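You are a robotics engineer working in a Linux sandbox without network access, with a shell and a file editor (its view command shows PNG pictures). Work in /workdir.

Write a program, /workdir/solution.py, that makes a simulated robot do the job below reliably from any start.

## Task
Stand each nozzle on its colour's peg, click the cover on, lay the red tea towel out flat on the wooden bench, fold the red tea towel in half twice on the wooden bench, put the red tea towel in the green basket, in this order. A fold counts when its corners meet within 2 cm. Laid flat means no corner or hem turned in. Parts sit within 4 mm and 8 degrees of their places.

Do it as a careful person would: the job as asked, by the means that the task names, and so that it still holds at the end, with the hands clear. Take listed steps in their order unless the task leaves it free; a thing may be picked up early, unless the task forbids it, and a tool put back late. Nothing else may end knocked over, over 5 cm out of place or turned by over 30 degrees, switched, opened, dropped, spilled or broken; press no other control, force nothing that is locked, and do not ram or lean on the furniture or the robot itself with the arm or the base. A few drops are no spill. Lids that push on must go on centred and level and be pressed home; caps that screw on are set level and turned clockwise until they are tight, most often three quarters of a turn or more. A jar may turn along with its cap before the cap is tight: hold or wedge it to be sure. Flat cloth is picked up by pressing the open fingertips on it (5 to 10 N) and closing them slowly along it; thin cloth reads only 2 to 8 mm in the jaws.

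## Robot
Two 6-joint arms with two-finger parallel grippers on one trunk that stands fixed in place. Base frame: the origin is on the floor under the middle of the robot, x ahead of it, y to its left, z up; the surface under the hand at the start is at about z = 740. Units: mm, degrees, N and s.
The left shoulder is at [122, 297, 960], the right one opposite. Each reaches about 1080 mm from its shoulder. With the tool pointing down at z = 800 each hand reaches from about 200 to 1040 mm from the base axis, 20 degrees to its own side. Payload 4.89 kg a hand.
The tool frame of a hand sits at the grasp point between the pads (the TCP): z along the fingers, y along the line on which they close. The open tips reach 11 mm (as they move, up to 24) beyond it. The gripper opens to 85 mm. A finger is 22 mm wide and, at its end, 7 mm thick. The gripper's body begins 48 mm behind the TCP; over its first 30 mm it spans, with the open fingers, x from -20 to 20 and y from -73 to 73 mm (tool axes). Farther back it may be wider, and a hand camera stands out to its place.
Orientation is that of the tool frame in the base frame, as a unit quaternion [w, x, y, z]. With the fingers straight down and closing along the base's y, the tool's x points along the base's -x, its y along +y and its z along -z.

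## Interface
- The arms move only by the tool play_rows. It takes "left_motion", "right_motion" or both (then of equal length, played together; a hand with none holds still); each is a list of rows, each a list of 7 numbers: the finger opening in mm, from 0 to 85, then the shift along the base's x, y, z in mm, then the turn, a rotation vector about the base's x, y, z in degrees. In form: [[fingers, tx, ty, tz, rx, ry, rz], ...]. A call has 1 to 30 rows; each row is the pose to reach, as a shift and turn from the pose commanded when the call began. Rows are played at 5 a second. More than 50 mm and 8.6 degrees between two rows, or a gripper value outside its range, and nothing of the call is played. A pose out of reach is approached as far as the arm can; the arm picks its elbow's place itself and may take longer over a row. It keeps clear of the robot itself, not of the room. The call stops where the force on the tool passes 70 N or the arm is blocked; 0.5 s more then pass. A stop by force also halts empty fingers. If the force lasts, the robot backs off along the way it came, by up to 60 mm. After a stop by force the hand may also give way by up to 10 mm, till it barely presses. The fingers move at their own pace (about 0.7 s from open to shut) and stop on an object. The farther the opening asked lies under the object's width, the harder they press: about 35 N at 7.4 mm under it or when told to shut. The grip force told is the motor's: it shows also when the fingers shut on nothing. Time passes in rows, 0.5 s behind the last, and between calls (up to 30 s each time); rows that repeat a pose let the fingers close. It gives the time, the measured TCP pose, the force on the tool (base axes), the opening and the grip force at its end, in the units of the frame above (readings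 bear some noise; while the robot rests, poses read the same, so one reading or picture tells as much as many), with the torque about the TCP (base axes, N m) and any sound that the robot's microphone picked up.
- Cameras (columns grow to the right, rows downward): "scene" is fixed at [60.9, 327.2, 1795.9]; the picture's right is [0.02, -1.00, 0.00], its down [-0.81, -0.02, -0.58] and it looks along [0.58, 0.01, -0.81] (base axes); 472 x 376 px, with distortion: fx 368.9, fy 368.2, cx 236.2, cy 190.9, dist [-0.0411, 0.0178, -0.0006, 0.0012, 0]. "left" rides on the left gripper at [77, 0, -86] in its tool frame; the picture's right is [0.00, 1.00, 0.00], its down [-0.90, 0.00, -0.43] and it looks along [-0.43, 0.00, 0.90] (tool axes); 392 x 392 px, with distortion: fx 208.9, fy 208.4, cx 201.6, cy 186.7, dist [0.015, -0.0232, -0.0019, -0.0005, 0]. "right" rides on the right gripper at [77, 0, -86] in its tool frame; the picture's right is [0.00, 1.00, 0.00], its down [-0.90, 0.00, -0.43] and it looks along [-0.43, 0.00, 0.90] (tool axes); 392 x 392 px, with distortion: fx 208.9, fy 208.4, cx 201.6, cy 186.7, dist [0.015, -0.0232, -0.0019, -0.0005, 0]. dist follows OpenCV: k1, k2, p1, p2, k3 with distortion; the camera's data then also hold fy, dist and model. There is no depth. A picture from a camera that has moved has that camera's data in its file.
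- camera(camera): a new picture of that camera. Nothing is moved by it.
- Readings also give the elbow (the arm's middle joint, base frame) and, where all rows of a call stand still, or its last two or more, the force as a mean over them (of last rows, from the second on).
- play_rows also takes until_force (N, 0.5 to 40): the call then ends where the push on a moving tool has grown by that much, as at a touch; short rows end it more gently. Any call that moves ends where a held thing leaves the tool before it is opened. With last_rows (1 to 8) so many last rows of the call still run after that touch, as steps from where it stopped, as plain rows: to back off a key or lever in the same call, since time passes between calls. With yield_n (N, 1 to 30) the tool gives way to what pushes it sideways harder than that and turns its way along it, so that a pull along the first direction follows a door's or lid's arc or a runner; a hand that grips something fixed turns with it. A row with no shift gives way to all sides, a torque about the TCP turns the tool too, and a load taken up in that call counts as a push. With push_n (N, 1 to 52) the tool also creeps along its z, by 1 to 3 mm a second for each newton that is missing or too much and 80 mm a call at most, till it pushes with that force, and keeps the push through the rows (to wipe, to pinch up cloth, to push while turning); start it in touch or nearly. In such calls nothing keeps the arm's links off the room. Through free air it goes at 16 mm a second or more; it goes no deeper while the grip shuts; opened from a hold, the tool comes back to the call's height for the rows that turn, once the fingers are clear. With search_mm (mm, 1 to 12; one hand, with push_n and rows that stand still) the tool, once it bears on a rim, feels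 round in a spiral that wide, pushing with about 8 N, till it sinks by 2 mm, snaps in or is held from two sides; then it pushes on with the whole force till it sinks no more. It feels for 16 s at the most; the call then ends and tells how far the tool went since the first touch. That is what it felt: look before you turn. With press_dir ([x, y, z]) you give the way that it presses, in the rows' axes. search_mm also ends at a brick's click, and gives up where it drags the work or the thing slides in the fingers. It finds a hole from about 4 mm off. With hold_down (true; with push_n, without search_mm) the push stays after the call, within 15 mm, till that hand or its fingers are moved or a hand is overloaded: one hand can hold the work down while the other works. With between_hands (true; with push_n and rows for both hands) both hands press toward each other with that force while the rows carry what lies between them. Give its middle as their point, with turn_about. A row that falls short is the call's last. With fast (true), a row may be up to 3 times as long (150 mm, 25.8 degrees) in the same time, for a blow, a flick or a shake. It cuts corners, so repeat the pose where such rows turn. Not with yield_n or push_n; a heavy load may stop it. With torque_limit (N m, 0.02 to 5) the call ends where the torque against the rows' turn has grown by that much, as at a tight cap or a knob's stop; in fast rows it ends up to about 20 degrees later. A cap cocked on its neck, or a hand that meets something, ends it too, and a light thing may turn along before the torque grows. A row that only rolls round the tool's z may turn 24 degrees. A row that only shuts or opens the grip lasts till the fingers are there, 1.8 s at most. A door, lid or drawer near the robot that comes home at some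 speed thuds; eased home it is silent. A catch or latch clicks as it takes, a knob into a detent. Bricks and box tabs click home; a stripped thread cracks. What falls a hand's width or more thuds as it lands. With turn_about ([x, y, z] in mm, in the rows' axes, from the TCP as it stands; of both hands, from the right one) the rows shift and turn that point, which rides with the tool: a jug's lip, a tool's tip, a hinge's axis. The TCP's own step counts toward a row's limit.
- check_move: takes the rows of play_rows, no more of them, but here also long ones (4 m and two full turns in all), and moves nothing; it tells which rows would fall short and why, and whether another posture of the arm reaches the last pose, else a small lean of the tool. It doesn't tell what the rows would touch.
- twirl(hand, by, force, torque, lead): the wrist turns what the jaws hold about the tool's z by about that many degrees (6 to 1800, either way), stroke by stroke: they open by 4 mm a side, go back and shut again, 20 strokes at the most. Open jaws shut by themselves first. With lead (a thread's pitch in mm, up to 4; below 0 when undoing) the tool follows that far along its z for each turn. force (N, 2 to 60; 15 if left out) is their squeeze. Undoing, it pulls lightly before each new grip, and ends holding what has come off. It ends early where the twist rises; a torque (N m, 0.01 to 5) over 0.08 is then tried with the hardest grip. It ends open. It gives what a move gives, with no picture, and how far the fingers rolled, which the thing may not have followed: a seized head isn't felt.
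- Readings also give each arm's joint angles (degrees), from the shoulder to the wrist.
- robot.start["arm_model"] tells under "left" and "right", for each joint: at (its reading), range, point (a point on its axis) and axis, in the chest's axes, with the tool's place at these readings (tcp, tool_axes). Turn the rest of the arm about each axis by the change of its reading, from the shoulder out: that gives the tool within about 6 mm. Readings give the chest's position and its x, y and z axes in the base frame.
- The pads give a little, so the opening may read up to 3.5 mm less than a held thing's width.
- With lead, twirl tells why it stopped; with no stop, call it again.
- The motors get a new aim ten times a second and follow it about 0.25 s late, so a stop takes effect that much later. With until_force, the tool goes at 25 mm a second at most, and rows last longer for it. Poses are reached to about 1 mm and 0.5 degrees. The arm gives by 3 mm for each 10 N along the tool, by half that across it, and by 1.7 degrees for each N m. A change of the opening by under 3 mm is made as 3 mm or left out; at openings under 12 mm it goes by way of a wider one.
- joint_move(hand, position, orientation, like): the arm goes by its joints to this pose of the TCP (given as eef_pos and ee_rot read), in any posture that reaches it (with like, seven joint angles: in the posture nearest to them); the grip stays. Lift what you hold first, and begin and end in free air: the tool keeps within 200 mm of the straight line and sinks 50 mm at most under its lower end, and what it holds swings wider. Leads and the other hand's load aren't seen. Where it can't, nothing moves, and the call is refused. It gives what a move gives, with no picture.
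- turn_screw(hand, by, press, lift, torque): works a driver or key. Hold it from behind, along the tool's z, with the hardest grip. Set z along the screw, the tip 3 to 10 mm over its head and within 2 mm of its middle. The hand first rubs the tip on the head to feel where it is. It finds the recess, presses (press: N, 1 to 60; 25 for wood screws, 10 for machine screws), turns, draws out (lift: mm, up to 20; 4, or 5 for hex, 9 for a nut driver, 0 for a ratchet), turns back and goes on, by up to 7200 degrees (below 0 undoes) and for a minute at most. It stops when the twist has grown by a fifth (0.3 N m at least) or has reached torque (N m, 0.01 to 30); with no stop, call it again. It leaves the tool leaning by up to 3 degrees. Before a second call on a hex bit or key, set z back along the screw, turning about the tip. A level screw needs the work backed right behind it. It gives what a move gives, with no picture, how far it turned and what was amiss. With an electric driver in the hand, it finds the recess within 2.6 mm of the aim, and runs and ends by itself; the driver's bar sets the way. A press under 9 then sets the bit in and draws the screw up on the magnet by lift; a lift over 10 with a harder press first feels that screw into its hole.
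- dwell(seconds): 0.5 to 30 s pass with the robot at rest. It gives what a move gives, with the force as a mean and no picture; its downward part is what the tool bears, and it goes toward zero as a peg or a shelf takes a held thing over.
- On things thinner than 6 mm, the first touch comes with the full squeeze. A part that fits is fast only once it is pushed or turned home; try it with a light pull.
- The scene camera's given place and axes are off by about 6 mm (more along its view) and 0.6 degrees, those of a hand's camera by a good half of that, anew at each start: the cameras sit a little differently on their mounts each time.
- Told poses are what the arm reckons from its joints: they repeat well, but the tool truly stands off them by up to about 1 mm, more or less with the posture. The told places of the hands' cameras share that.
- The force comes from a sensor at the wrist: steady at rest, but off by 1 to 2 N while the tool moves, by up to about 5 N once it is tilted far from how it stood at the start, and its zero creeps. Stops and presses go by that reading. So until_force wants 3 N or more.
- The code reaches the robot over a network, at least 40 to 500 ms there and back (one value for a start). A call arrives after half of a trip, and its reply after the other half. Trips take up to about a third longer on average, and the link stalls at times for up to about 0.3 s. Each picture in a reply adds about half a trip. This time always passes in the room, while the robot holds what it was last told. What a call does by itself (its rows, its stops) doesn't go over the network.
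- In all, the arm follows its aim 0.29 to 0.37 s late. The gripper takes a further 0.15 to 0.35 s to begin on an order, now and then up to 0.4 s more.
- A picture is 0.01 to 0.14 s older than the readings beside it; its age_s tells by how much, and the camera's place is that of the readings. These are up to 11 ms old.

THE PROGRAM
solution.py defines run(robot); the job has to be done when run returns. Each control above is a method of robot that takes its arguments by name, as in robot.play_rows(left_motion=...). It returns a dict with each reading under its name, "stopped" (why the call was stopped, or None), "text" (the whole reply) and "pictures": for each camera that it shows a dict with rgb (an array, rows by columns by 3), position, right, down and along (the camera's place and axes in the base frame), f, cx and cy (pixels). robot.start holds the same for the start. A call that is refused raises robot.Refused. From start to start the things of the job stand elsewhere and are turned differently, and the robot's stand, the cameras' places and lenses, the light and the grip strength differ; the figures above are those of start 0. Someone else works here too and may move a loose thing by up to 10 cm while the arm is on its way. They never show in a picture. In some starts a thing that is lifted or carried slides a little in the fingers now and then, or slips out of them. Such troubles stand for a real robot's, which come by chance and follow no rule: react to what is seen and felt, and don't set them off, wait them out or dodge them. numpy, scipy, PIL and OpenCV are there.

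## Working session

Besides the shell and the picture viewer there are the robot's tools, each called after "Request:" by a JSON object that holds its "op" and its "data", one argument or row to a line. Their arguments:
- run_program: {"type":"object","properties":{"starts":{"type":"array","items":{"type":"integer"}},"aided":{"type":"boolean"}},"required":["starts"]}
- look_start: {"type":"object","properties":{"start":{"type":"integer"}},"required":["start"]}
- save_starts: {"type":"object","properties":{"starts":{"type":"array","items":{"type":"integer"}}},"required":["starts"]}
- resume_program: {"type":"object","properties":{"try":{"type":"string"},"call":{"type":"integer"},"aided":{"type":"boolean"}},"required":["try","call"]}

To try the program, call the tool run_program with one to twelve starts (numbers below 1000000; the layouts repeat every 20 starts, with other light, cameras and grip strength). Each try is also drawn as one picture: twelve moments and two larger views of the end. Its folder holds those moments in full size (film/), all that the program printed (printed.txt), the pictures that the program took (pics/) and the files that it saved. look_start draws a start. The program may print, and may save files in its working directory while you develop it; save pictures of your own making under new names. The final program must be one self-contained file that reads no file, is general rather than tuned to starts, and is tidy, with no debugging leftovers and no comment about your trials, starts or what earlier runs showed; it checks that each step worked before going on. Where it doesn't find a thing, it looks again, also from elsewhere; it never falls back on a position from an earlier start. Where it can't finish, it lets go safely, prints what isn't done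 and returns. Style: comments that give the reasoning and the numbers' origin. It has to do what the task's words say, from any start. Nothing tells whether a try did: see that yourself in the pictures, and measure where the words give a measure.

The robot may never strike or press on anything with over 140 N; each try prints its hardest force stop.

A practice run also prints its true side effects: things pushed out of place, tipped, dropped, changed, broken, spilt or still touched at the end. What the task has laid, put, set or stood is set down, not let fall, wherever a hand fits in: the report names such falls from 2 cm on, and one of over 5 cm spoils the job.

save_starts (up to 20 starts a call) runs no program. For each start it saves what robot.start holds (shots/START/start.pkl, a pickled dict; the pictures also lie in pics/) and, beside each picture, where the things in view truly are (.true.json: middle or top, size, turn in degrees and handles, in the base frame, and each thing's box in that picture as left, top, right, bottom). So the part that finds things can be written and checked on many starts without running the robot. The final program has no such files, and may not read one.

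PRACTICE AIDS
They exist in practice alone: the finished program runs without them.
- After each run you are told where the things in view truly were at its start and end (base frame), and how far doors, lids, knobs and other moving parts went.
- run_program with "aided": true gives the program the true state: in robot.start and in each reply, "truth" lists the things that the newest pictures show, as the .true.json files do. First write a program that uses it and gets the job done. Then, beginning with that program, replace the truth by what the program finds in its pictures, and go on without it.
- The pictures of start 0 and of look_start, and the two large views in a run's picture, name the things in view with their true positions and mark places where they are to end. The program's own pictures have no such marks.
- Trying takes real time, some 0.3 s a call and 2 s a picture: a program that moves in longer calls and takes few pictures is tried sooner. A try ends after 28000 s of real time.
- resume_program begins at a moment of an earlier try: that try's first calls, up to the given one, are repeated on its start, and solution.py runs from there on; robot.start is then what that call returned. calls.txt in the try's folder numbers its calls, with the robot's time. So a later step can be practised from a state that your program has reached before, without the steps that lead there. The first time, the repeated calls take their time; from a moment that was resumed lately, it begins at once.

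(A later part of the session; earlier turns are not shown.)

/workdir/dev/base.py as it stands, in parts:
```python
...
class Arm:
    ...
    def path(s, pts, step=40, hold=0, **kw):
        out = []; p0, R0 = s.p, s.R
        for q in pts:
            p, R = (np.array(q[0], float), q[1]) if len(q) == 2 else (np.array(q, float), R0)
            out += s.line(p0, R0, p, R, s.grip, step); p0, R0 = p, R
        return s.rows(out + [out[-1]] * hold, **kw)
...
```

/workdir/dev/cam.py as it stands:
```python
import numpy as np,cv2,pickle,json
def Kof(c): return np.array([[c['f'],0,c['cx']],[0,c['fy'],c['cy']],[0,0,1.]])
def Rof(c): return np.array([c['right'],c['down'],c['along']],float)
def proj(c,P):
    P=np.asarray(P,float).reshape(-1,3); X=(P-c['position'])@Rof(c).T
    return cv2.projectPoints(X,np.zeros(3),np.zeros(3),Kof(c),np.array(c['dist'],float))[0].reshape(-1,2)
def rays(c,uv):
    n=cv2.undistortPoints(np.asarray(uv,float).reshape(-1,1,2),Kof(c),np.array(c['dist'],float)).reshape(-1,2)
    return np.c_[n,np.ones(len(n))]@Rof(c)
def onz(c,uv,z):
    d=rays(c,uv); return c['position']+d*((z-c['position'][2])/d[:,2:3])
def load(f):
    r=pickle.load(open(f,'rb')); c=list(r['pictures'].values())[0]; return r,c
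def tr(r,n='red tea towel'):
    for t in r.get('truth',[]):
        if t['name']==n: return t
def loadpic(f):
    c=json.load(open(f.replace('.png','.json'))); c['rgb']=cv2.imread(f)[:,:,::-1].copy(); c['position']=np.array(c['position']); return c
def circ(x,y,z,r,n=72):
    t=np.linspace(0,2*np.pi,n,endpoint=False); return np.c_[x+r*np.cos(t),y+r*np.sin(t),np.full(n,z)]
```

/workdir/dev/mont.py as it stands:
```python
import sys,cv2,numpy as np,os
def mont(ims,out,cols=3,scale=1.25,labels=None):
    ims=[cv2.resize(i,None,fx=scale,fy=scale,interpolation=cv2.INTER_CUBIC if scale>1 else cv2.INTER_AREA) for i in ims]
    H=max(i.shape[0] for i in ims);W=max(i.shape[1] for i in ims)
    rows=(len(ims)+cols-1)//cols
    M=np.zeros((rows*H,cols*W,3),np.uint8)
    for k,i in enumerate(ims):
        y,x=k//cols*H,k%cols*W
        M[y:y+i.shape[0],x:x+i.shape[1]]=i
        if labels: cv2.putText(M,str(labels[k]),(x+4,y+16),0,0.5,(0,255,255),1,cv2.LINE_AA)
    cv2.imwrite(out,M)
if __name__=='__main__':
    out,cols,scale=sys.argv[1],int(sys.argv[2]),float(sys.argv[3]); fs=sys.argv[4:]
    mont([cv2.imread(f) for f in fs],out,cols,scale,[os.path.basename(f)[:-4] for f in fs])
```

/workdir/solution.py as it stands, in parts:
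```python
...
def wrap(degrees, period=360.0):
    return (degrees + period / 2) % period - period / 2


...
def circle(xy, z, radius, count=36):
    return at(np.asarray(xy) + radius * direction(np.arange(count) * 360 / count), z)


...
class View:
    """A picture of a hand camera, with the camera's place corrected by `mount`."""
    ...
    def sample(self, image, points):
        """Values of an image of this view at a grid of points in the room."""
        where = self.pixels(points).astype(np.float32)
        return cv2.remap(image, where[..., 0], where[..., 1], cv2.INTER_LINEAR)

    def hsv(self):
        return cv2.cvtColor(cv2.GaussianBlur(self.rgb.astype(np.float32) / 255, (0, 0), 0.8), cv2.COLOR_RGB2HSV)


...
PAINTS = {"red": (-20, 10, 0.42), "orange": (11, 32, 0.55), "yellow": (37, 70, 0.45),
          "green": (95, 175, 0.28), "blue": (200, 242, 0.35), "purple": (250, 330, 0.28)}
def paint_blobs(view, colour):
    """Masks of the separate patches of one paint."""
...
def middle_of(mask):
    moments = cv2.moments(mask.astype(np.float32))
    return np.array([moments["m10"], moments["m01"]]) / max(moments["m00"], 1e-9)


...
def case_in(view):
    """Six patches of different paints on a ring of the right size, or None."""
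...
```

Request:
{"op": "run_program", "data": {
  "starts": [0,2,5,11]
}}

```text
start 0: the program crashed; ended at 448 s after 222 calls; force stops 0; side effects: none; picture: runs/012_start0/film.png
truly, at the start (base frame, mm): red piping nozzle middle [477.0, 197.0, 766.0], turned -135.0 degrees; orange piping nozzle middle [368.0, 222.0, 766.0], turned -135.0 degrees; yellow piping nozzle middle [544.0, 130.0, 766.0], turned -135.0 degrees; green piping nozzle middle [410.0, 264.0, 766.0], turned -135.0 degrees; blue piping nozzle middle [502.0, 88.0, 766.0], turned -135.0 degrees; purple piping nozzle middle [435.0, 155.0, 766.0], turned -135.0 degrees; case cover middle [504.0, 334.0, 784.0], turned -135.0 degrees; red tea towel middle [741.0, 460.0, 759.0], its own corners [[838.0, 461.0, 741.0], [822.0, 387.0, 741.0], [622.0, 502.0, 741.0], [749.0, 606.0, 741.0]], 26% lying open; wooden bench top [890.0, 327.0, 740.0], turned -135.0 degrees; towel basket top [979.0, 673.0, 744.0], turned -162.0 degrees; nozzle leaflet middle [830.0, -63.0, 873.0], turned -139.0 degrees; nozzle tray middle [511.0, 231.0, 746.0], turned -135.0 degrees; nozzle case middle [614.0, 224.0, 765.0], turned -135.0 degrees
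truly, at the end (base frame, mm): red piping nozzle middle [588.0, 195.0, 782.0], turned 108.0 degrees; orange piping nozzle middle [368.0, 222.0, 766.0], turned -135.0 degrees; yellow piping nozzle middle [654.0, 211.0, 782.0], turned -98.0 degrees; green piping nozzle middle [410.0, 264.0, 766.0], turned -135.0 degrees; blue piping nozzle middle [605.0, 260.0, 782.0], turned -98.0 degrees; purple piping nozzle middle [578.0, 231.0, 782.0], turned -40.0 degrees; case cover middle [504.0, 334.0, 784.0], turned -135.0 degrees; red tea towel middle [741.0, 460.0, 759.0], its own corners [[838.0, 461.0, 741.0], [822.0, 387.0, 741.0], [622.0, 502.0, 741.0], [749.0, 606.0, 741.0]], 26% lying open; wooden bench top [890.0, 327.0, 740.0], turned -135.0 degrees; towel basket top [979.0, 673.0, 744.0], turned -162.0 degrees; nozzle leaflet middle [841.0, -87.0, 873.0], turned -144.0 degrees; nozzle case middle [615.0, 222.0, 765.0], turned -135.0 degrees; nozzle tray middle [511.0, 231.0, 746.0], turned -135.0 degrees
e on the tool changed by as much as was asked; the commanded pose now lies on the row's line, as far along as the tool got [ 0.2 -0.1 -0.1] [0.2 0.  0.8] 29.00
[71] yellow nozzle [546.5 129.9] 2.37
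[75] gripped 30.40 [547.6 129.4 768.8] [0.1 0.3 0.7]
[122] case [615.8 223.7] 1.07 None 30.40
[129] set stopped in row 7 (left hand): the force on the tool changed by as much as was asked; the commanded pose now lies on the row's line, as far along as the tool got [ 0.1 -0.1  0.2] [-0.1  0.3  0.8] 30.40
[136] blue nozzle [504.   86.9] 1.96
[142] gripped 28.30 [504.1  86.8 768.6] [0.3 0.2 0.6]
[150] case [616.4 222.4] 1.47 None 28.30
[157] set stopped in row 7 (left hand): the force on the tool changed by as much as was asked; the commanded pose now lies on the row's line, as far along as the tool got [ 0.5  0.4 -0.1] [-0.1 -0.4  1. ] 28.30
[163] purple nozzle [436.5 153.6] 2.98
[168] gripped 29.00 [437.2 153.7 768.8] [0.  0.3 0.3]
[367] case [616.5 222.6] 1.26 None 28.70
[374] set stopped in row 7 (left hand): the force on the tool changed by as much as was asked; the commanded pose now lies on the row's line, as far along as the tool got [ 0.1 -0.7  0.6] [ 0.  -0.2  0.1] 28.70
[383] survey {'red': array([813.1, 512.4]), 'blue': array([926.3,  59.3])} [506.5 335.6] 1.14
[388] red nozzle [727.4 467.3] 96.81
[391] red nozzle [731.5 430. ] 37.48
[393] red nozzle [679.8 438.1] 52.36
[397] blue nozzle [907.9  54.8] 18.97
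[399] blue nozzle [912.5  51.7] 5.59
[403] gripped 20.30 [908.3  64.6 838.7] [ 0.3 -0.1  0.2]
[410] survey {'red': array([684.3, 443.9]), 'blue': array([952.1,  26.3])} [506.5 335.6] 1.12
[419] blue nozzle [927.9  28.4] 24.27
[421] blue nozzle [928.3  29.2] 0.92
[424] gripped 20.30 [912.5  78.4 854.9] [ 0.1 -0.1  0.6]
[432] survey {'red': array([684.4, 443.6]), 'blue': array([951.4,  26.6])} [506.5 335.6] 1.15
[440] blue nozzle [927.9  28.4] 23.64
[442] blue nozzle [927.7  29.6] 1.14
[446] gripped 20.30 [912.4  79.1 854.7] [0.4 0.1 0.3]
Traceback (most recent call last):
  File "solution.py", line 539, in run
    case, cover = stand_nozzles(arm)
                  ~~~~~~~~~~~~~^^^^^
  File "solution.py", line 492, in stand_nozzles
    raise Failed("not every nozzle stands on its peg")
<run_path>.Failed: not every nozzle stands on its peg

start 2: the program crashed; ended at 159 s after 87 calls; force stops 0; side effects: none; picture: runs/012_start2/film.png
truly, at the start (base frame, mm): red piping nozzle middle [477.0, 339.0, 766.0], turned -135.0 degrees; orange piping nozzle middle [368.0, 363.0, 766.0], turned -135.0 degrees; yellow piping nozzle middle [544.0, 272.0, 766.0], turned -135.0 degrees; green piping nozzle middle [410.0, 406.0, 766.0], turned -135.0 degrees; blue piping nozzle middle [502.0, 229.0, 766.0], turned -135.0 degrees; purple piping nozzle middle [435.0, 296.0, 766.0], turned -135.0 degrees; case cover middle [504.0, 476.0, 784.0], turned -135.0 degrees; red tea towel middle [741.0, 601.0, 759.0], its own corners [[838.0, 602.0, 741.0], [822.0, 529.0, 741.0], [622.0, 643.0, 741.0], [749.0, 747.0, 741.0]], 26% lying open; wooden bench top [890.0, 468.0, 740.0], turned -135.0 degrees; towel basket top [915.0, 792.0, 744.0], turned -145.0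 degrees; nozzle tray middle [511.0, 373.0, 746.0], turned -135.0 degrees; nozzle case middle [614.0, 366.0, 765.0], turned -135.0 degrees; nozzle leaflet middle [868.0, 74.0, 873.0], turned -138.0 degrees
truly, at the end (base frame, mm): red piping nozzle middle [585.0, 338.0, 782.0], turned 112.0 degrees; orange piping nozzle middle [368.0, 363.0, 766.0], turned -135.0 degrees; yellow piping nozzle middle [651.0, 355.0, 782.0], turned -98.0 degrees; green piping nozzle middle [410.0, 406.0, 766.0], turned -135.0 degrees; blue piping nozzle middle [604.0, 404.0, 782.0], turned -151.0 degrees; purple piping nozzle middle [576.0, 377.0, 782.0], turned -62.0 degrees; case cover middle [504.0, 476.0, 784.0], turned -135.0 degrees; red tea towel middle [741.0, 601.0, 759.0], its own corners [[838.0, 602.0, 741.0], [822.0, 529.0, 741.0], [622.0, 643.0, 741.0], [749.0, 747.0, 741.0]], 26% lying open; wooden bench top [890.0, 468.0, 740.0], turned -135.0 degrees; towel basket top [915.0, 792.0, 744.0], turned -145.0 degrees; nozzle case middle [614.0, 366.0, 765.0], turned -135.0 degrees; nozzle tray middle [511.0, 373.0, 746.0], turned -135.0 degrees; green basket middle [915.0, 792.0, 760.0], turned -145.0 degrees
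[ 4.1 -0.8 -1.1  0.2  0.3  0.1] 4 0.25 [613.5 365.5] [38.8 39.1 38.9 38.9 38.8 39. ]
[27] survey {'red': array([476.2, 339. ]), 'yellow': array([542.6, 271.2]), 'blue': array([500.6, 229.3]), 'purple': array([433.9, 296.2])} [502.4 476.8] 1.50
[32] red nozzle [476.  339.3] 0.35
[37] gripped 28.30 [476.4 338.9 768.3] [0.1 0.  0. ]
[43] case [613.2 365.7] 0.60 None 28.30
[49] set stopped in row 7 (left hand): the force on the tool changed by as much as was asked; the commanded pose now lies on the row's line, as far along as the tool got [-0.2 -0.2 -0.4] [ 0.7 -0.6  1.1] 28.30
[56] yellow nozzle [543.1 272.3] 1.17
[61] gripped 30.50 [542.9 272.8 768.9] [ 0.  -0.2  1.2]
[64] case [612.8 365.5] 1.05 None 30.50
[70] set stopped in row 7 (left hand): the force on the tool changed by as much as was asked; the commanded pose now lies on the row's line, as far along as the tool got [-0.2 -0.5  0.1] [ 0.7 -0.6  0.6] 30.50
[80] purple nozzle [433.5 296.5] 0.47
[84] gripped 30.70 [433.7 296.8 768.9] [-0.2 -0.8  0. ]
[88] case [613.  365.2] 1.00 None 30.70
[94] set stopped in row 7 (left hand): the force on the tool changed by as much as was asked; the commanded pose now lies on the row's line, as far along as the tool got [ 0.4  0.2 -0.1] [-0.3  0.1  0.5] 30.70
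[103] survey {'red': array([702.8, 684.7]), 'yellow': array([978.4, 150.2]), 'blue': array([549.4, 260. ])} [503.  476.2] 1.47
[108] red nozzle [649.2 640.1] 69.67
[118] blue nozzle [548.7 259.9] 0.74
[122] gripped 29.30 [548.9 260.1 768.5] [0.3 0.  0.2]
[125] case [612.7 365.5] 1.26 None 30.00
[131] set stopped in row 7 (left hand): the force on the tool changed by as much as was asked; the commanded pose now lies on the row's line, as far along as the tool got [-0.2  0.3 -0.6] [ 0.2 -0.4  0.3] 29.50
[140] survey {'red': array([703.1, 686.5])} [502.7 476.5] 1.48
[144] red nozzle [649.  639.9] 71.43
[152] survey {'red': array([703. , 685.4])} [502.7 476.5] 1.50
[156] red nozzle [649.  640.2] 70.40
Traceback (most recent call last):
  File "solution.py", line 539, in run
    case, cover = stand_nozzles(arm)
                  ~~~~~~~~~~~~~^^^^^
  File "solution.py", line 492, in stand_nozzles
    raise Failed("not every nozzle stands on its peg")
<run_path>.Failed: not every nozzle stands on its peg

start 5: the program crashed; ended at 171 s after 99 calls; force stops 0; side effects: none; picture: runs/012_start5/film.png
truly, at the start (base frame, mm): red piping nozzle middle [513.0, 91.0, 766.0], turned -135.0 degrees; orange piping nozzle middle [403.0, 116.0, 766.0], turned -135.0 degrees; yellow piping nozzle middle [580.0, 24.0, 766.0], turned -135.0 degrees; green piping nozzle middle [445.0, 158.0, 766.0], turned -135.0 degrees; blue piping nozzle middle [537.0, -18.0, 766.0], turned -135.0 degrees; purple piping nozzle middle [470.0, 49.0, 766.0], turned -135.0 degrees; case cover middle [540.0, 228.0, 784.0], turned -135.0 degrees; red tea towel middle [777.0, 354.0, 759.0], its own corners [[874.0, 355.0, 741.0], [857.0, 281.0, 741.0], [657.0, 396.0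, 741.0], [785.0, 500.0, 741.0]], 26% lying open; wooden bench top [925.0, 221.0, 740.0], turned -135.0 degrees; towel basket top [989.0, 544.0, 744.0], turned -133.0 degrees; nozzle case middle [650.0, 118.0, 765.0], turned -135.0 degrees; nozzle tray middle [547.0, 125.0, 746.0], turned -135.0 degrees; nozzle leaflet middle [896.0, -212.0, 873.0], turned -135.0 degrees
truly, at the end (base frame, mm): red piping nozzle middle [621.0, 90.0, 782.0], turned -71.0 degrees; orange piping nozzle middle [403.0, 116.0, 766.0], turned -135.0 degrees; yellow piping nozzle middle [687.0, 107.0, 782.0], turned -94.0 degrees; green piping nozzle middle [445.0, 158.0, 766.0], turned -135.0 degrees; blue piping nozzle middle [638.0, 156.0, 782.0], turned -101.0 degrees; purple piping nozzle middle [611.0, 129.0, 782.0], turned 145.0 degrees; case cover middle [540.0, 228.0, 784.0], turned -135.0 degrees; red tea towel middle [777.0, 354.0, 759.0], its own corners [[874.0, 355.0, 741.0], [857.0, 281.0, 741.0], [657.0, 396.0, 741.0], [785.0, 500.0, 741.0]], 26% lying open; wooden bench top [925.0, 221.0, 740.0], turned -135.0 degrees; towel basket top [989.0, 544.0, 744.0], turned -133.0 degrees; nozzle leaflet middle [896.0, -212.0, 873.0], turned -135.0 degrees; nozzle case middle [649.0, 118.0, 765.0], turned -135.0 degrees; nozzle tray middle [547.0, 125.0, 746.0], turned -135.0 degrees
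hand): the force on the tool changed by as much as was asked; the commanded pose now lies on the row's line, as far along as the tool got [ 0.9 -0.9 -0.2] [-0.8 -0.7  0.7] 29.20
[50] yellow nozzle [579.7  24.5] 2.13
[54] gripped 30.00 [580.2  24.6 768.9] [-0.4  0.1 -0.3]
[59] case [648.6 118.1] 1.48 None 30.00
[69] set stopped in row 7 (left hand): the force on the tool changed by as much as was asked; the commanded pose now lies on the row's line, as far along as the tool got [0.6 0.1 0.2] [-0.7  0.2  0.9] 30.00
[77] blue nozzle [537.2 -18.6] 1.44
[82] gripped 30.00 [537.2 -18.3 768.5] [-0.2 -0.9  1.5]
[85] case [647.9 117.9] 2.15 None 28.80
[91] set stopped in row 7 (left hand): the force on the tool changed by as much as was asked; the commanded pose now lies on the row's line, as far along as the tool got [0.6 0.  0.1] [-0.6 -0.6 -0.3] 28.80
[97] purple nozzle [470.1  47.7] 2.39
[101] gripped 29.20 [470.3  47.2 768.9] [-0.7 -0.5  1.2]
[106] case [648.1 117.4] 1.96 None 29.20
[116] set stopped in row 7 (left hand): the force on the tool changed by as much as was asked; the commanded pose now lies on the row's line, as far along as the tool got [ 0.4 -0.2 -0.1] [-0.9  0.   1.2] 29.20
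[125] survey {'red': array([ 933.4, -138.8])} [540.1 229.4] 0.89
[128] red nozzle [ 922.1 -129.2] 14.85
[130] red nozzle [ 922.5 -129.4] 0.48
[133] gripped 19.90 [822.1 -65.9 922.8] [-1.4 -0.4 -1.2]
[140] survey {'red': array([ 933.7, -139.5]), 'yellow': array([1002.2, -149.9])} [539.1 229.4] 0.85
[143] red nozzle [ 922.9 -130. ] 14.40
[144] red nozzle [ 923.  -129.6] 0.38
[148] gripped 19.90 [821.1 -65.7 923.3] [-0.6  0.   0.2]
[150] yellow nozzle [ 986.3 -133.5] 22.77
[152] yellow nozzle [ 986.6 -134.1] 0.56
[155] gripped 19.90 [825.3 -66.7 918.9] [-0.2 -0.6 -0.4]
[161] survey {'red': array([ 933.4, -138.9])} [539.1 229.4] 0.89
[164] red nozzle [ 922.8 -129.7] 14.00
[166] red nozzle [ 922.1 -129.4] 0.75
[169] gripped 19.90 [821.5 -65.9 923.8] [-1.4  0.  -1.3]
Traceback (most recent call last):
  File "solution.py", line 539, in run
    case, cover = stand_nozzles(arm)
                  ~~~~~~~~~~~~~^^^^^
  File "solution.py", line 492, in stand_nozzles
    raise Failed("not every nozzle stands on its peg")
<run_path>.Failed: not every nozzle stands on its peg

start 11: the program crashed; ended at 843 s after 448 calls; force stops 0; side effects: none; picture: runs/012_start11/film.png
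truly, at the start (base frame, mm): red piping nozzle middle [583.0, 233.0, 766.0], turned -135.0 degrees; orange piping nozzle middle [474.0, 257.0, 766.0], turned -135.0 degrees; yellow piping nozzle middle [651.0, 165.0, 766.0], turned -135.0 degrees; green piping nozzle middle [516.0, 300.0, 766.0], turned -135.0 degrees; blue piping nozzle middle [608.0, 123.0, 766.0], turned -135.0 degrees; purple piping nozzle middle [541.0, 190.0, 766.0], turned -135.0 degrees; case cover middle [610.0, 370.0, 784.0], turned -135.0 degrees; red tea towel middle [846.0, 495.0, 759.0], its own corners [[944.0, 497.0, 741.0], [928.0, 422.0, 741.0], [731.0, 543.0, 741.0], [847.0, 643.0, 741.0]], 26% lying open; wooden bench top [996.0, 362.0, 740.0], turned -135.0 degrees; towel basket top [1039.0, 665.0, 744.0], turned -111.0 degrees; nozzle tray middle [617.0, 267.0, 746.0], turned -135.0 degrees; nozzle case middle [721.0, 260.0, 765.0], turned -135.0 degrees
truly, at the end (base frame, mm): red piping nozzle middle [696.0, 230.0, 782.0], turned 107.0 degrees; orange piping nozzle middle [474.0, 257.0, 766.0], turned -135.0 degrees; yellow piping nozzle middle [761.0, 250.0, 782.0], turned -92.0 degrees; green piping nozzle middle [516.0, 300.0, 766.0], turned -135.0 degrees; blue piping nozzle middle [711.0, 296.0, 782.0], turned -89.0 degrees; purple piping nozzle middle [685.0, 268.0, 782.0], turned -37.0 degrees; case cover middle [610.0, 370.0, 784.0], turned -135.0 degrees; red tea towel middle [846.0, 495.0, 759.0], its own corners [[944.0, 497.0, 741.0], [928.0, 422.0, 741.0], [731.0, 543.0, 741.0], [847.0, 643.0, 741.0]], 26% lying open; wooden bench top [996.0, 362.0, 740.0], turned -135.0 degrees; towel basket top [1039.0, 665.0, 744.0], turned -111.0 degrees; nozzle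 leaflet middle [969.0, -50.0, 873.0], turned -135.0 degrees; nozzle case middle [722.0, 259.0, 765.0], turned -134.0 degrees; nozzle tray middle [617.0, 267.0, 746.0], turned -135.0 degrees
0.5 768.8] [ 0.4 -0.1  0.6]
[36] case [722.  258.7] 0.81 None 29.60
[41] set stopped in row 7 (left hand): the force on the tool changed by as much as was asked; the commanded pose now lies on the row's line, as far along as the tool got [ 0.2 -0.4  0.1] [0.3 0.1 0.8] 29.60
[48] yellow nozzle [650.7 164.9] 1.47
[52] gripped 30.00 [651.  164.7 768.4] [0.5 0.  0.8]
[54] case [722.9 257.8] 0.83 None 30.00
[60] set stopped in row 7 (left hand): the force on the tool changed by as much as was asked; the commanded pose now lies on the row's line, as far along as the tool got [ 0.4  0.4 -0.5] [-0.3  0.1  0.4] 30.00
[67] blue nozzle [608.5 122.9] 1.79
[71] gripped 29.60 [608.6 122.6 768.9] [ 0.3 -0.4  0.3]
[74] case [723.9 257.9] 0.94 None 29.60
[79] set stopped in row 7 (left hand): the force on the tool changed by as much as was asked; the commanded pose now lies on the row's line, as far along as the tool got [-0.5  0.   0.1] [ 0.3 -0.5  1.2] 29.60
[85] purple nozzle [541.9 190.2] 0.91
[88] gripped 30.00 [542.9 190.1 768.8] [0.4 0.3 0.4]
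[791] case [723.4 258. ] 0.72 None 27.60
[796] set stopped in row 7 (left hand): the force on the tool changed by as much as was asked; the commanded pose now lies on the row's line, as far along as the tool got [ 0.1  0.4 -0.6] [ 0.3 -0.7  1.5] 27.60
[804] survey {'blue': array([1061.6,   78.2])} [611.4 368. ] 1.32
[808] blue nozzle [1048.8   83.2] 13.72
[809] blue nozzle [1049.3   82.7] 0.74
[812] gripped 20.00 [912.6 129.5 934.9] [ 0.7 -0.9  0.4]
[818] survey {'purple': array([1018.6,   55.8]), 'blue': array([1060.1,   78.8])} [611.4 368. ] 1.33
[822] blue nozzle [1049.8   92. ] 16.75
[823] blue nozzle [1049.2   91.8] 0.67
[826] gripped 20.00 [907.5 109.2 924.9] [ 0.3 -0.7  0.2]
[833] survey {'purple': array([1017.5,   55.9]), 'blue': array([1059.5,   79.1])} [611.4 368. ] 1.32
[837] blue nozzle [1049.8   91.8] 16.00
[838] blue nozzle [1050.3   91.6] 0.53
[841] gripped 20.00 [908.5 109.9 922.9] [ 0.2 -0.9  0.3]
Traceback (most recent call last):
  File "solution.py", line 539, in run
    case, cover = stand_nozzles(arm)
                  ~~~~~~~~~~~~~^^^^^
  File "solution.py", line 492, in stand_nozzles
    raise Failed("not every nozzle stands on its peg")
<run_path>.Failed: not every nozzle stands on its peg
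```

```bash
cd /workdir; head -c 900 runs/012_start11/printed.txt; ls runs/012_start11/pics | grep png | head -30 | tr '\n' ' '; python3 dev/mont.py tmp/a.png 5 0.9 $(ls runs/012_start11/pics/*left.png | sed -n '2,21p')
```

```text
[18] calibration [-0.3  0.2 -1.9 -0.2 -0.2 -0.1] 3 0.32 [722.  258.8] [38.6 38.8 38.8 38.6 39.  38.8]
[23] survey {'red': array([584.6, 231.4]), 'yellow': array([652.2, 164.6]), 'blue': array([610.1, 122.2]), 'purple': array([542.2, 189.3])} [612.2 368.2] 1.34
[27] red nozzle [583.9 231.3] 0.63
[31] gripped 29.60 [583.5 230.5 768.8] [ 0.4 -0.1  0.6]
[36] case [722.  258.7] 0.81 None 29.60
[41] set stopped in row 7 (left hand): the force on the tool changed by as much as was asked; the commanded pose now lies on the row's line, as far along as the tool got [ 0.2 -0.4  0.1] [0.3 0.1 0.8] 29.60
[48] yellow nozzle [650.7 164.9] 1.47
[52] gripped 30.00 [651.  164.7 768.4] [0.5 0.  0.8]
[54] case [722.9 257.8] 0.83 None 30.00
[60] set stopped in row 7 (left hand): the force on the tool changed by as much as was asked; the commanded pose now lies on the row's line, as far along as the tool got 000_left.png 000_right.png 000_scene.png 003_left.png 006_left.png 008_left.png 011_left.png 013_left.png 016_left.png 018_left.png 021_left.png 026_left.png 035_left.png 040_left.png 049_left.png 054_left.png 063_left.png 068_left.png 070_left.png 073_left.png 075_left.png 078_left.png 080_left.png 083_left.png 085_left.png 088_left.png 090_left.png 093_left.png 095_left.png 098_left.png 
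```

View /workdir/tmp/a.png

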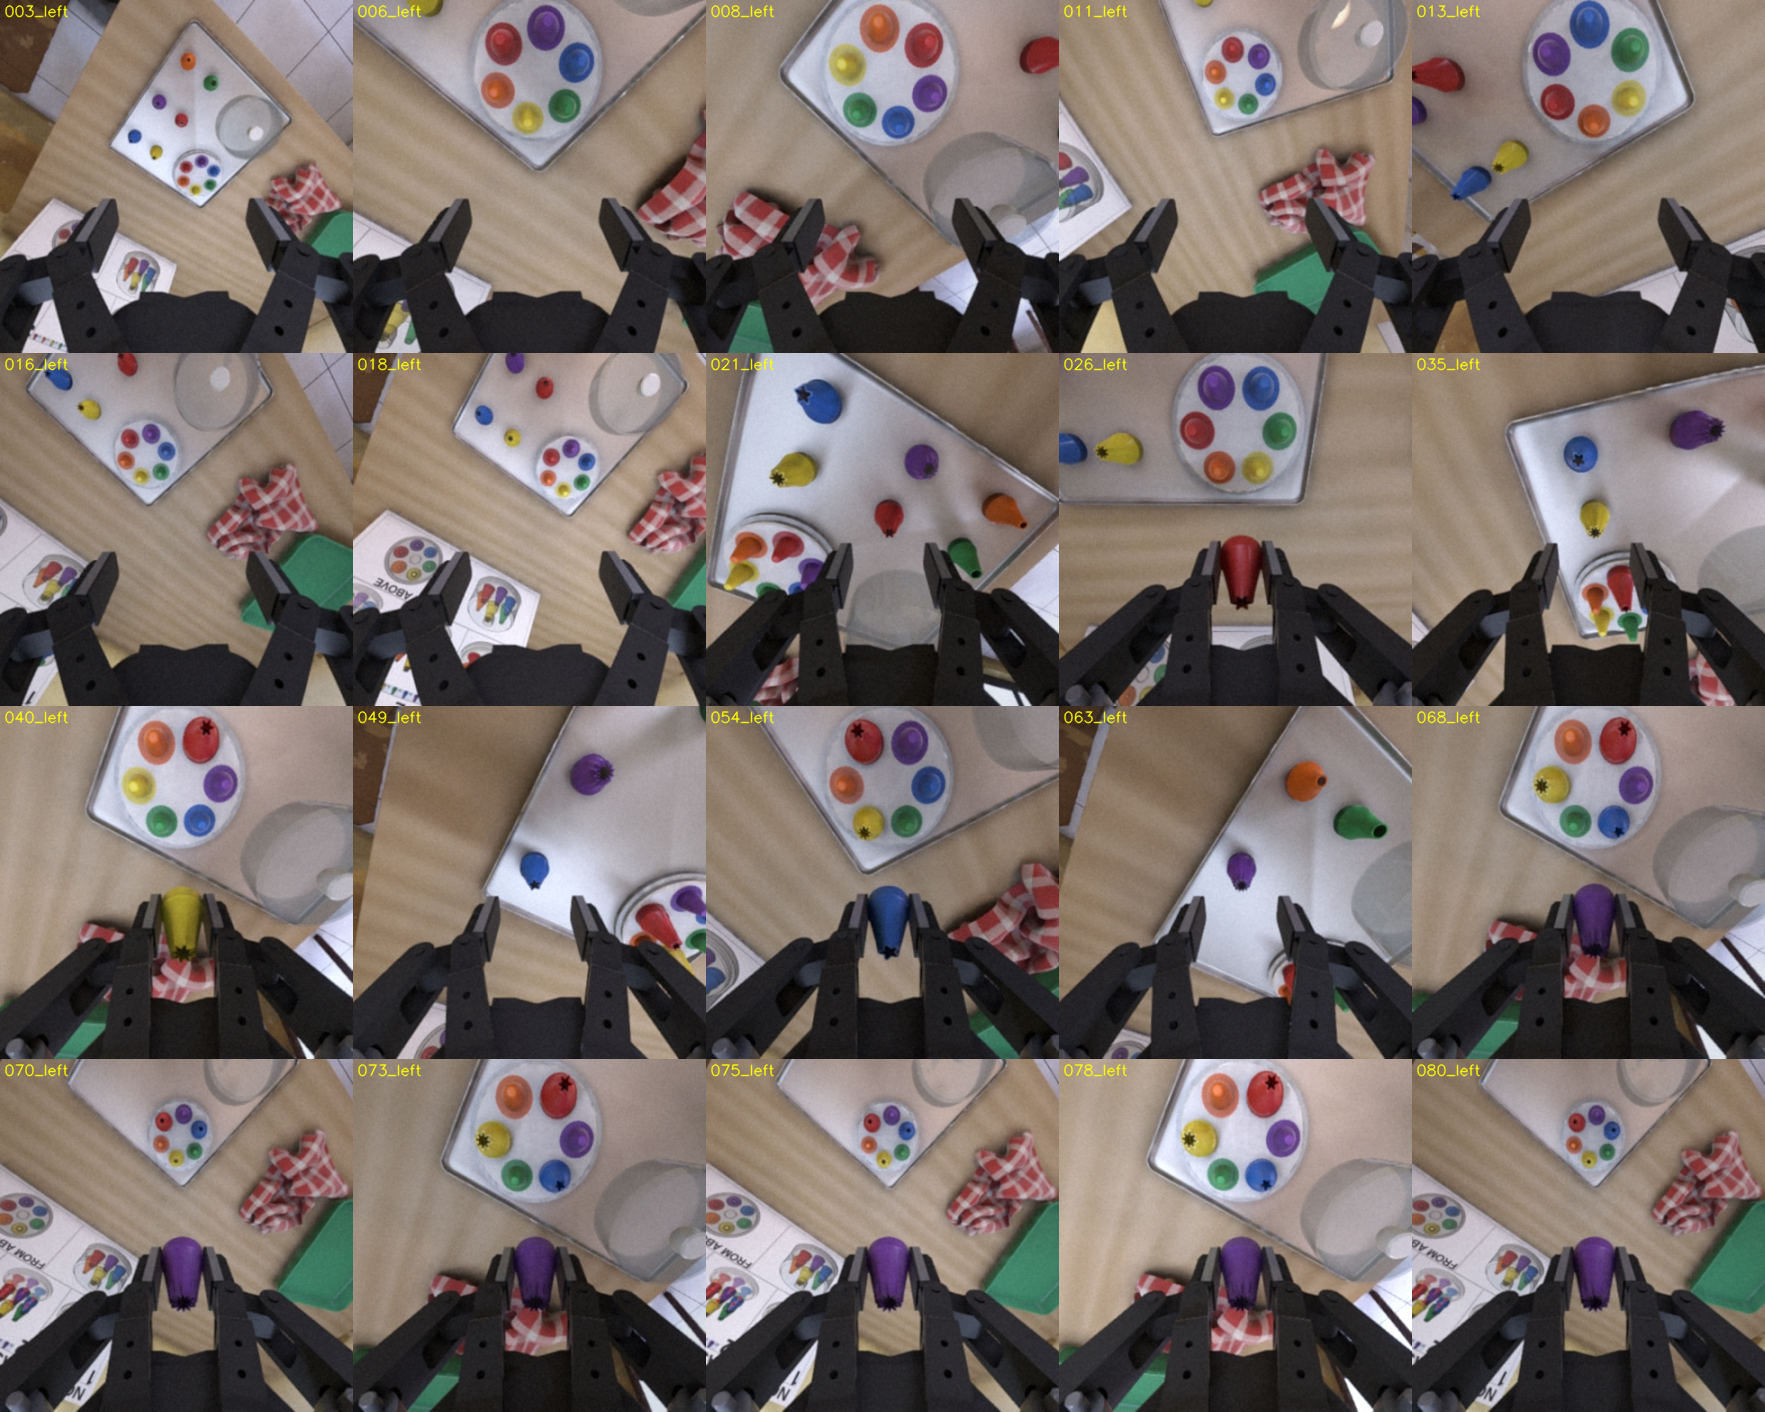

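```bash
cd /workdir; python3 - <<'E'
import sys,time; sys.path.insert(0,'dev')
from cam import loadpic
exec(open('solution.py').read())
v=View(loadpic(f'runs/012_start11/pics/068_left.png'),np.zeros(6))
for n in PAINTS: print(n,[(middle_of(b).round(),b.sum()) for b in paint_blobs(v,n)])
h=v.hsv()
for y in range(14,66,4): print(y,h[y,172]*[1,100,100])
import glob
# disc colours over all overhead pictures
out={}
for s in (0,2,5,11):
  for f in sorted(glob.glob(f'runs/012_start{s}/pics/*left.png'))[2:6]:
    v=View(loadpic(f),np.zeros(6)); c=case_in(v)
    if not c: print('none',f); continue
    h=v.hsv()
    for n in PAINTS:
        for r in (13,5):
            q=v.sample(h,circle(c.peg[n],760 if r==13 else 775,r)[None])[0]; q[:,0]=wrap(q[:,0]) if n in('red','orange') else q[:,0]
            out.setdefault((n,r),[]).append(np.median(q,axis=0)*[1,100,100])
for k,x in out.items(): print(k,np.min(x,0),np.max(x,0))
E
```

```text
red [(array([229.,  38.]), np.int64(1631)), (array([192.,  34.]), np.int64(158)), (array([173.,  57.]), np.int64(45)), (array([ 92., 245.]), np.int64(58)), (array([111., 251.]), np.int64(333)), (array([135., 255.]), np.int64(56)), (array([182., 260.]), np.int64(94)), (array([ 85., 264.]), np.int64(40)), (array([176., 280.]), np.int64(102)), (array([193., 285.]), np.int64(367)), (array([234., 292.]), np.int64(207)), (array([215., 299.]), np.int64(276)), (array([174., 299.]), np.int64(132)), (array([195., 319.]), np.int64(62)), (array([120., 319.]), np.int64(44)), (array([183., 320.]), np.int64(56))]
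orange [(array([178.,  40.]), np.int64(618))]
yellow [(array([155.,  87.]), np.int64(1151))]
green [(array([181., 128.]), np.int64(907)), (array([  7., 327.]), np.int64(225)), (array([ 95., 364.]), np.int64(1683))]
blue [(array([224., 129.]), np.int64(1020))]
purple [(array([248.,  88.]), np.int64(1241)), (array([203., 236.]), np.int64(3220))]
14 [330.3   8.8  72.8]
18 [12.9 48.8 66.3]
22 [13.1 50.3 65. ]
26 [19.3 63.5 70.2]
30 [19.3 63.8 78.9]
34 [17.5 57.3 79.9]
38 [19.8 68.2 72.7]
42 [21.2 75.6 60.8]
46 [19.3 70.1 55.6]
50 [19.3 65.8 51.3]
54 [11.2 48.  56.1]
58 [ 9.6 44.  62.1]
62 [ 0.2 25.9 63.2]
none runs/012_start0/pics/006_left.png
none runs/012_start0/pics/009_left.png
none runs/012_start0/pics/011_left.png
none runs/012_start11/pics/008_left.png
('red', 13) [-9.4 46.  42.1] [ 3.1 69.5 60.8]
('red', 5) [-3.5 62.  48.6] [ 3.8 72.3 61. ]
('orange', 13) [10.2 42.4 48.7] [18.3 78.  73.1]
('orange', 5) [16.6 67.2 57. ] [20.3 79.4 70.6]
('yellow', 13) [46.1 38.2 52.4] [53.8 61.7 73.1]
('yellow', 5) [45.8 57.2 55.6] [52.2 73.2 71.6]
('green', 13) [123.3  33.6  33.1] [150.5  43.5  51.4]
('green', 5) [117.5  43.2  33.9] [138.3  46.   47.2]
('blue', 13) [221.1  48.   36. ] [224.1  63.2  60.3]
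('blue', 5) [219.   51.2  36.2] [222.7  64.6  62.9]
('purple', 13) [263.7  40.2  30. ] [289.8  54.   53.3]
('purple', 5) [269.6  43.9  30.9] [293.2  52.5  51.1]
```

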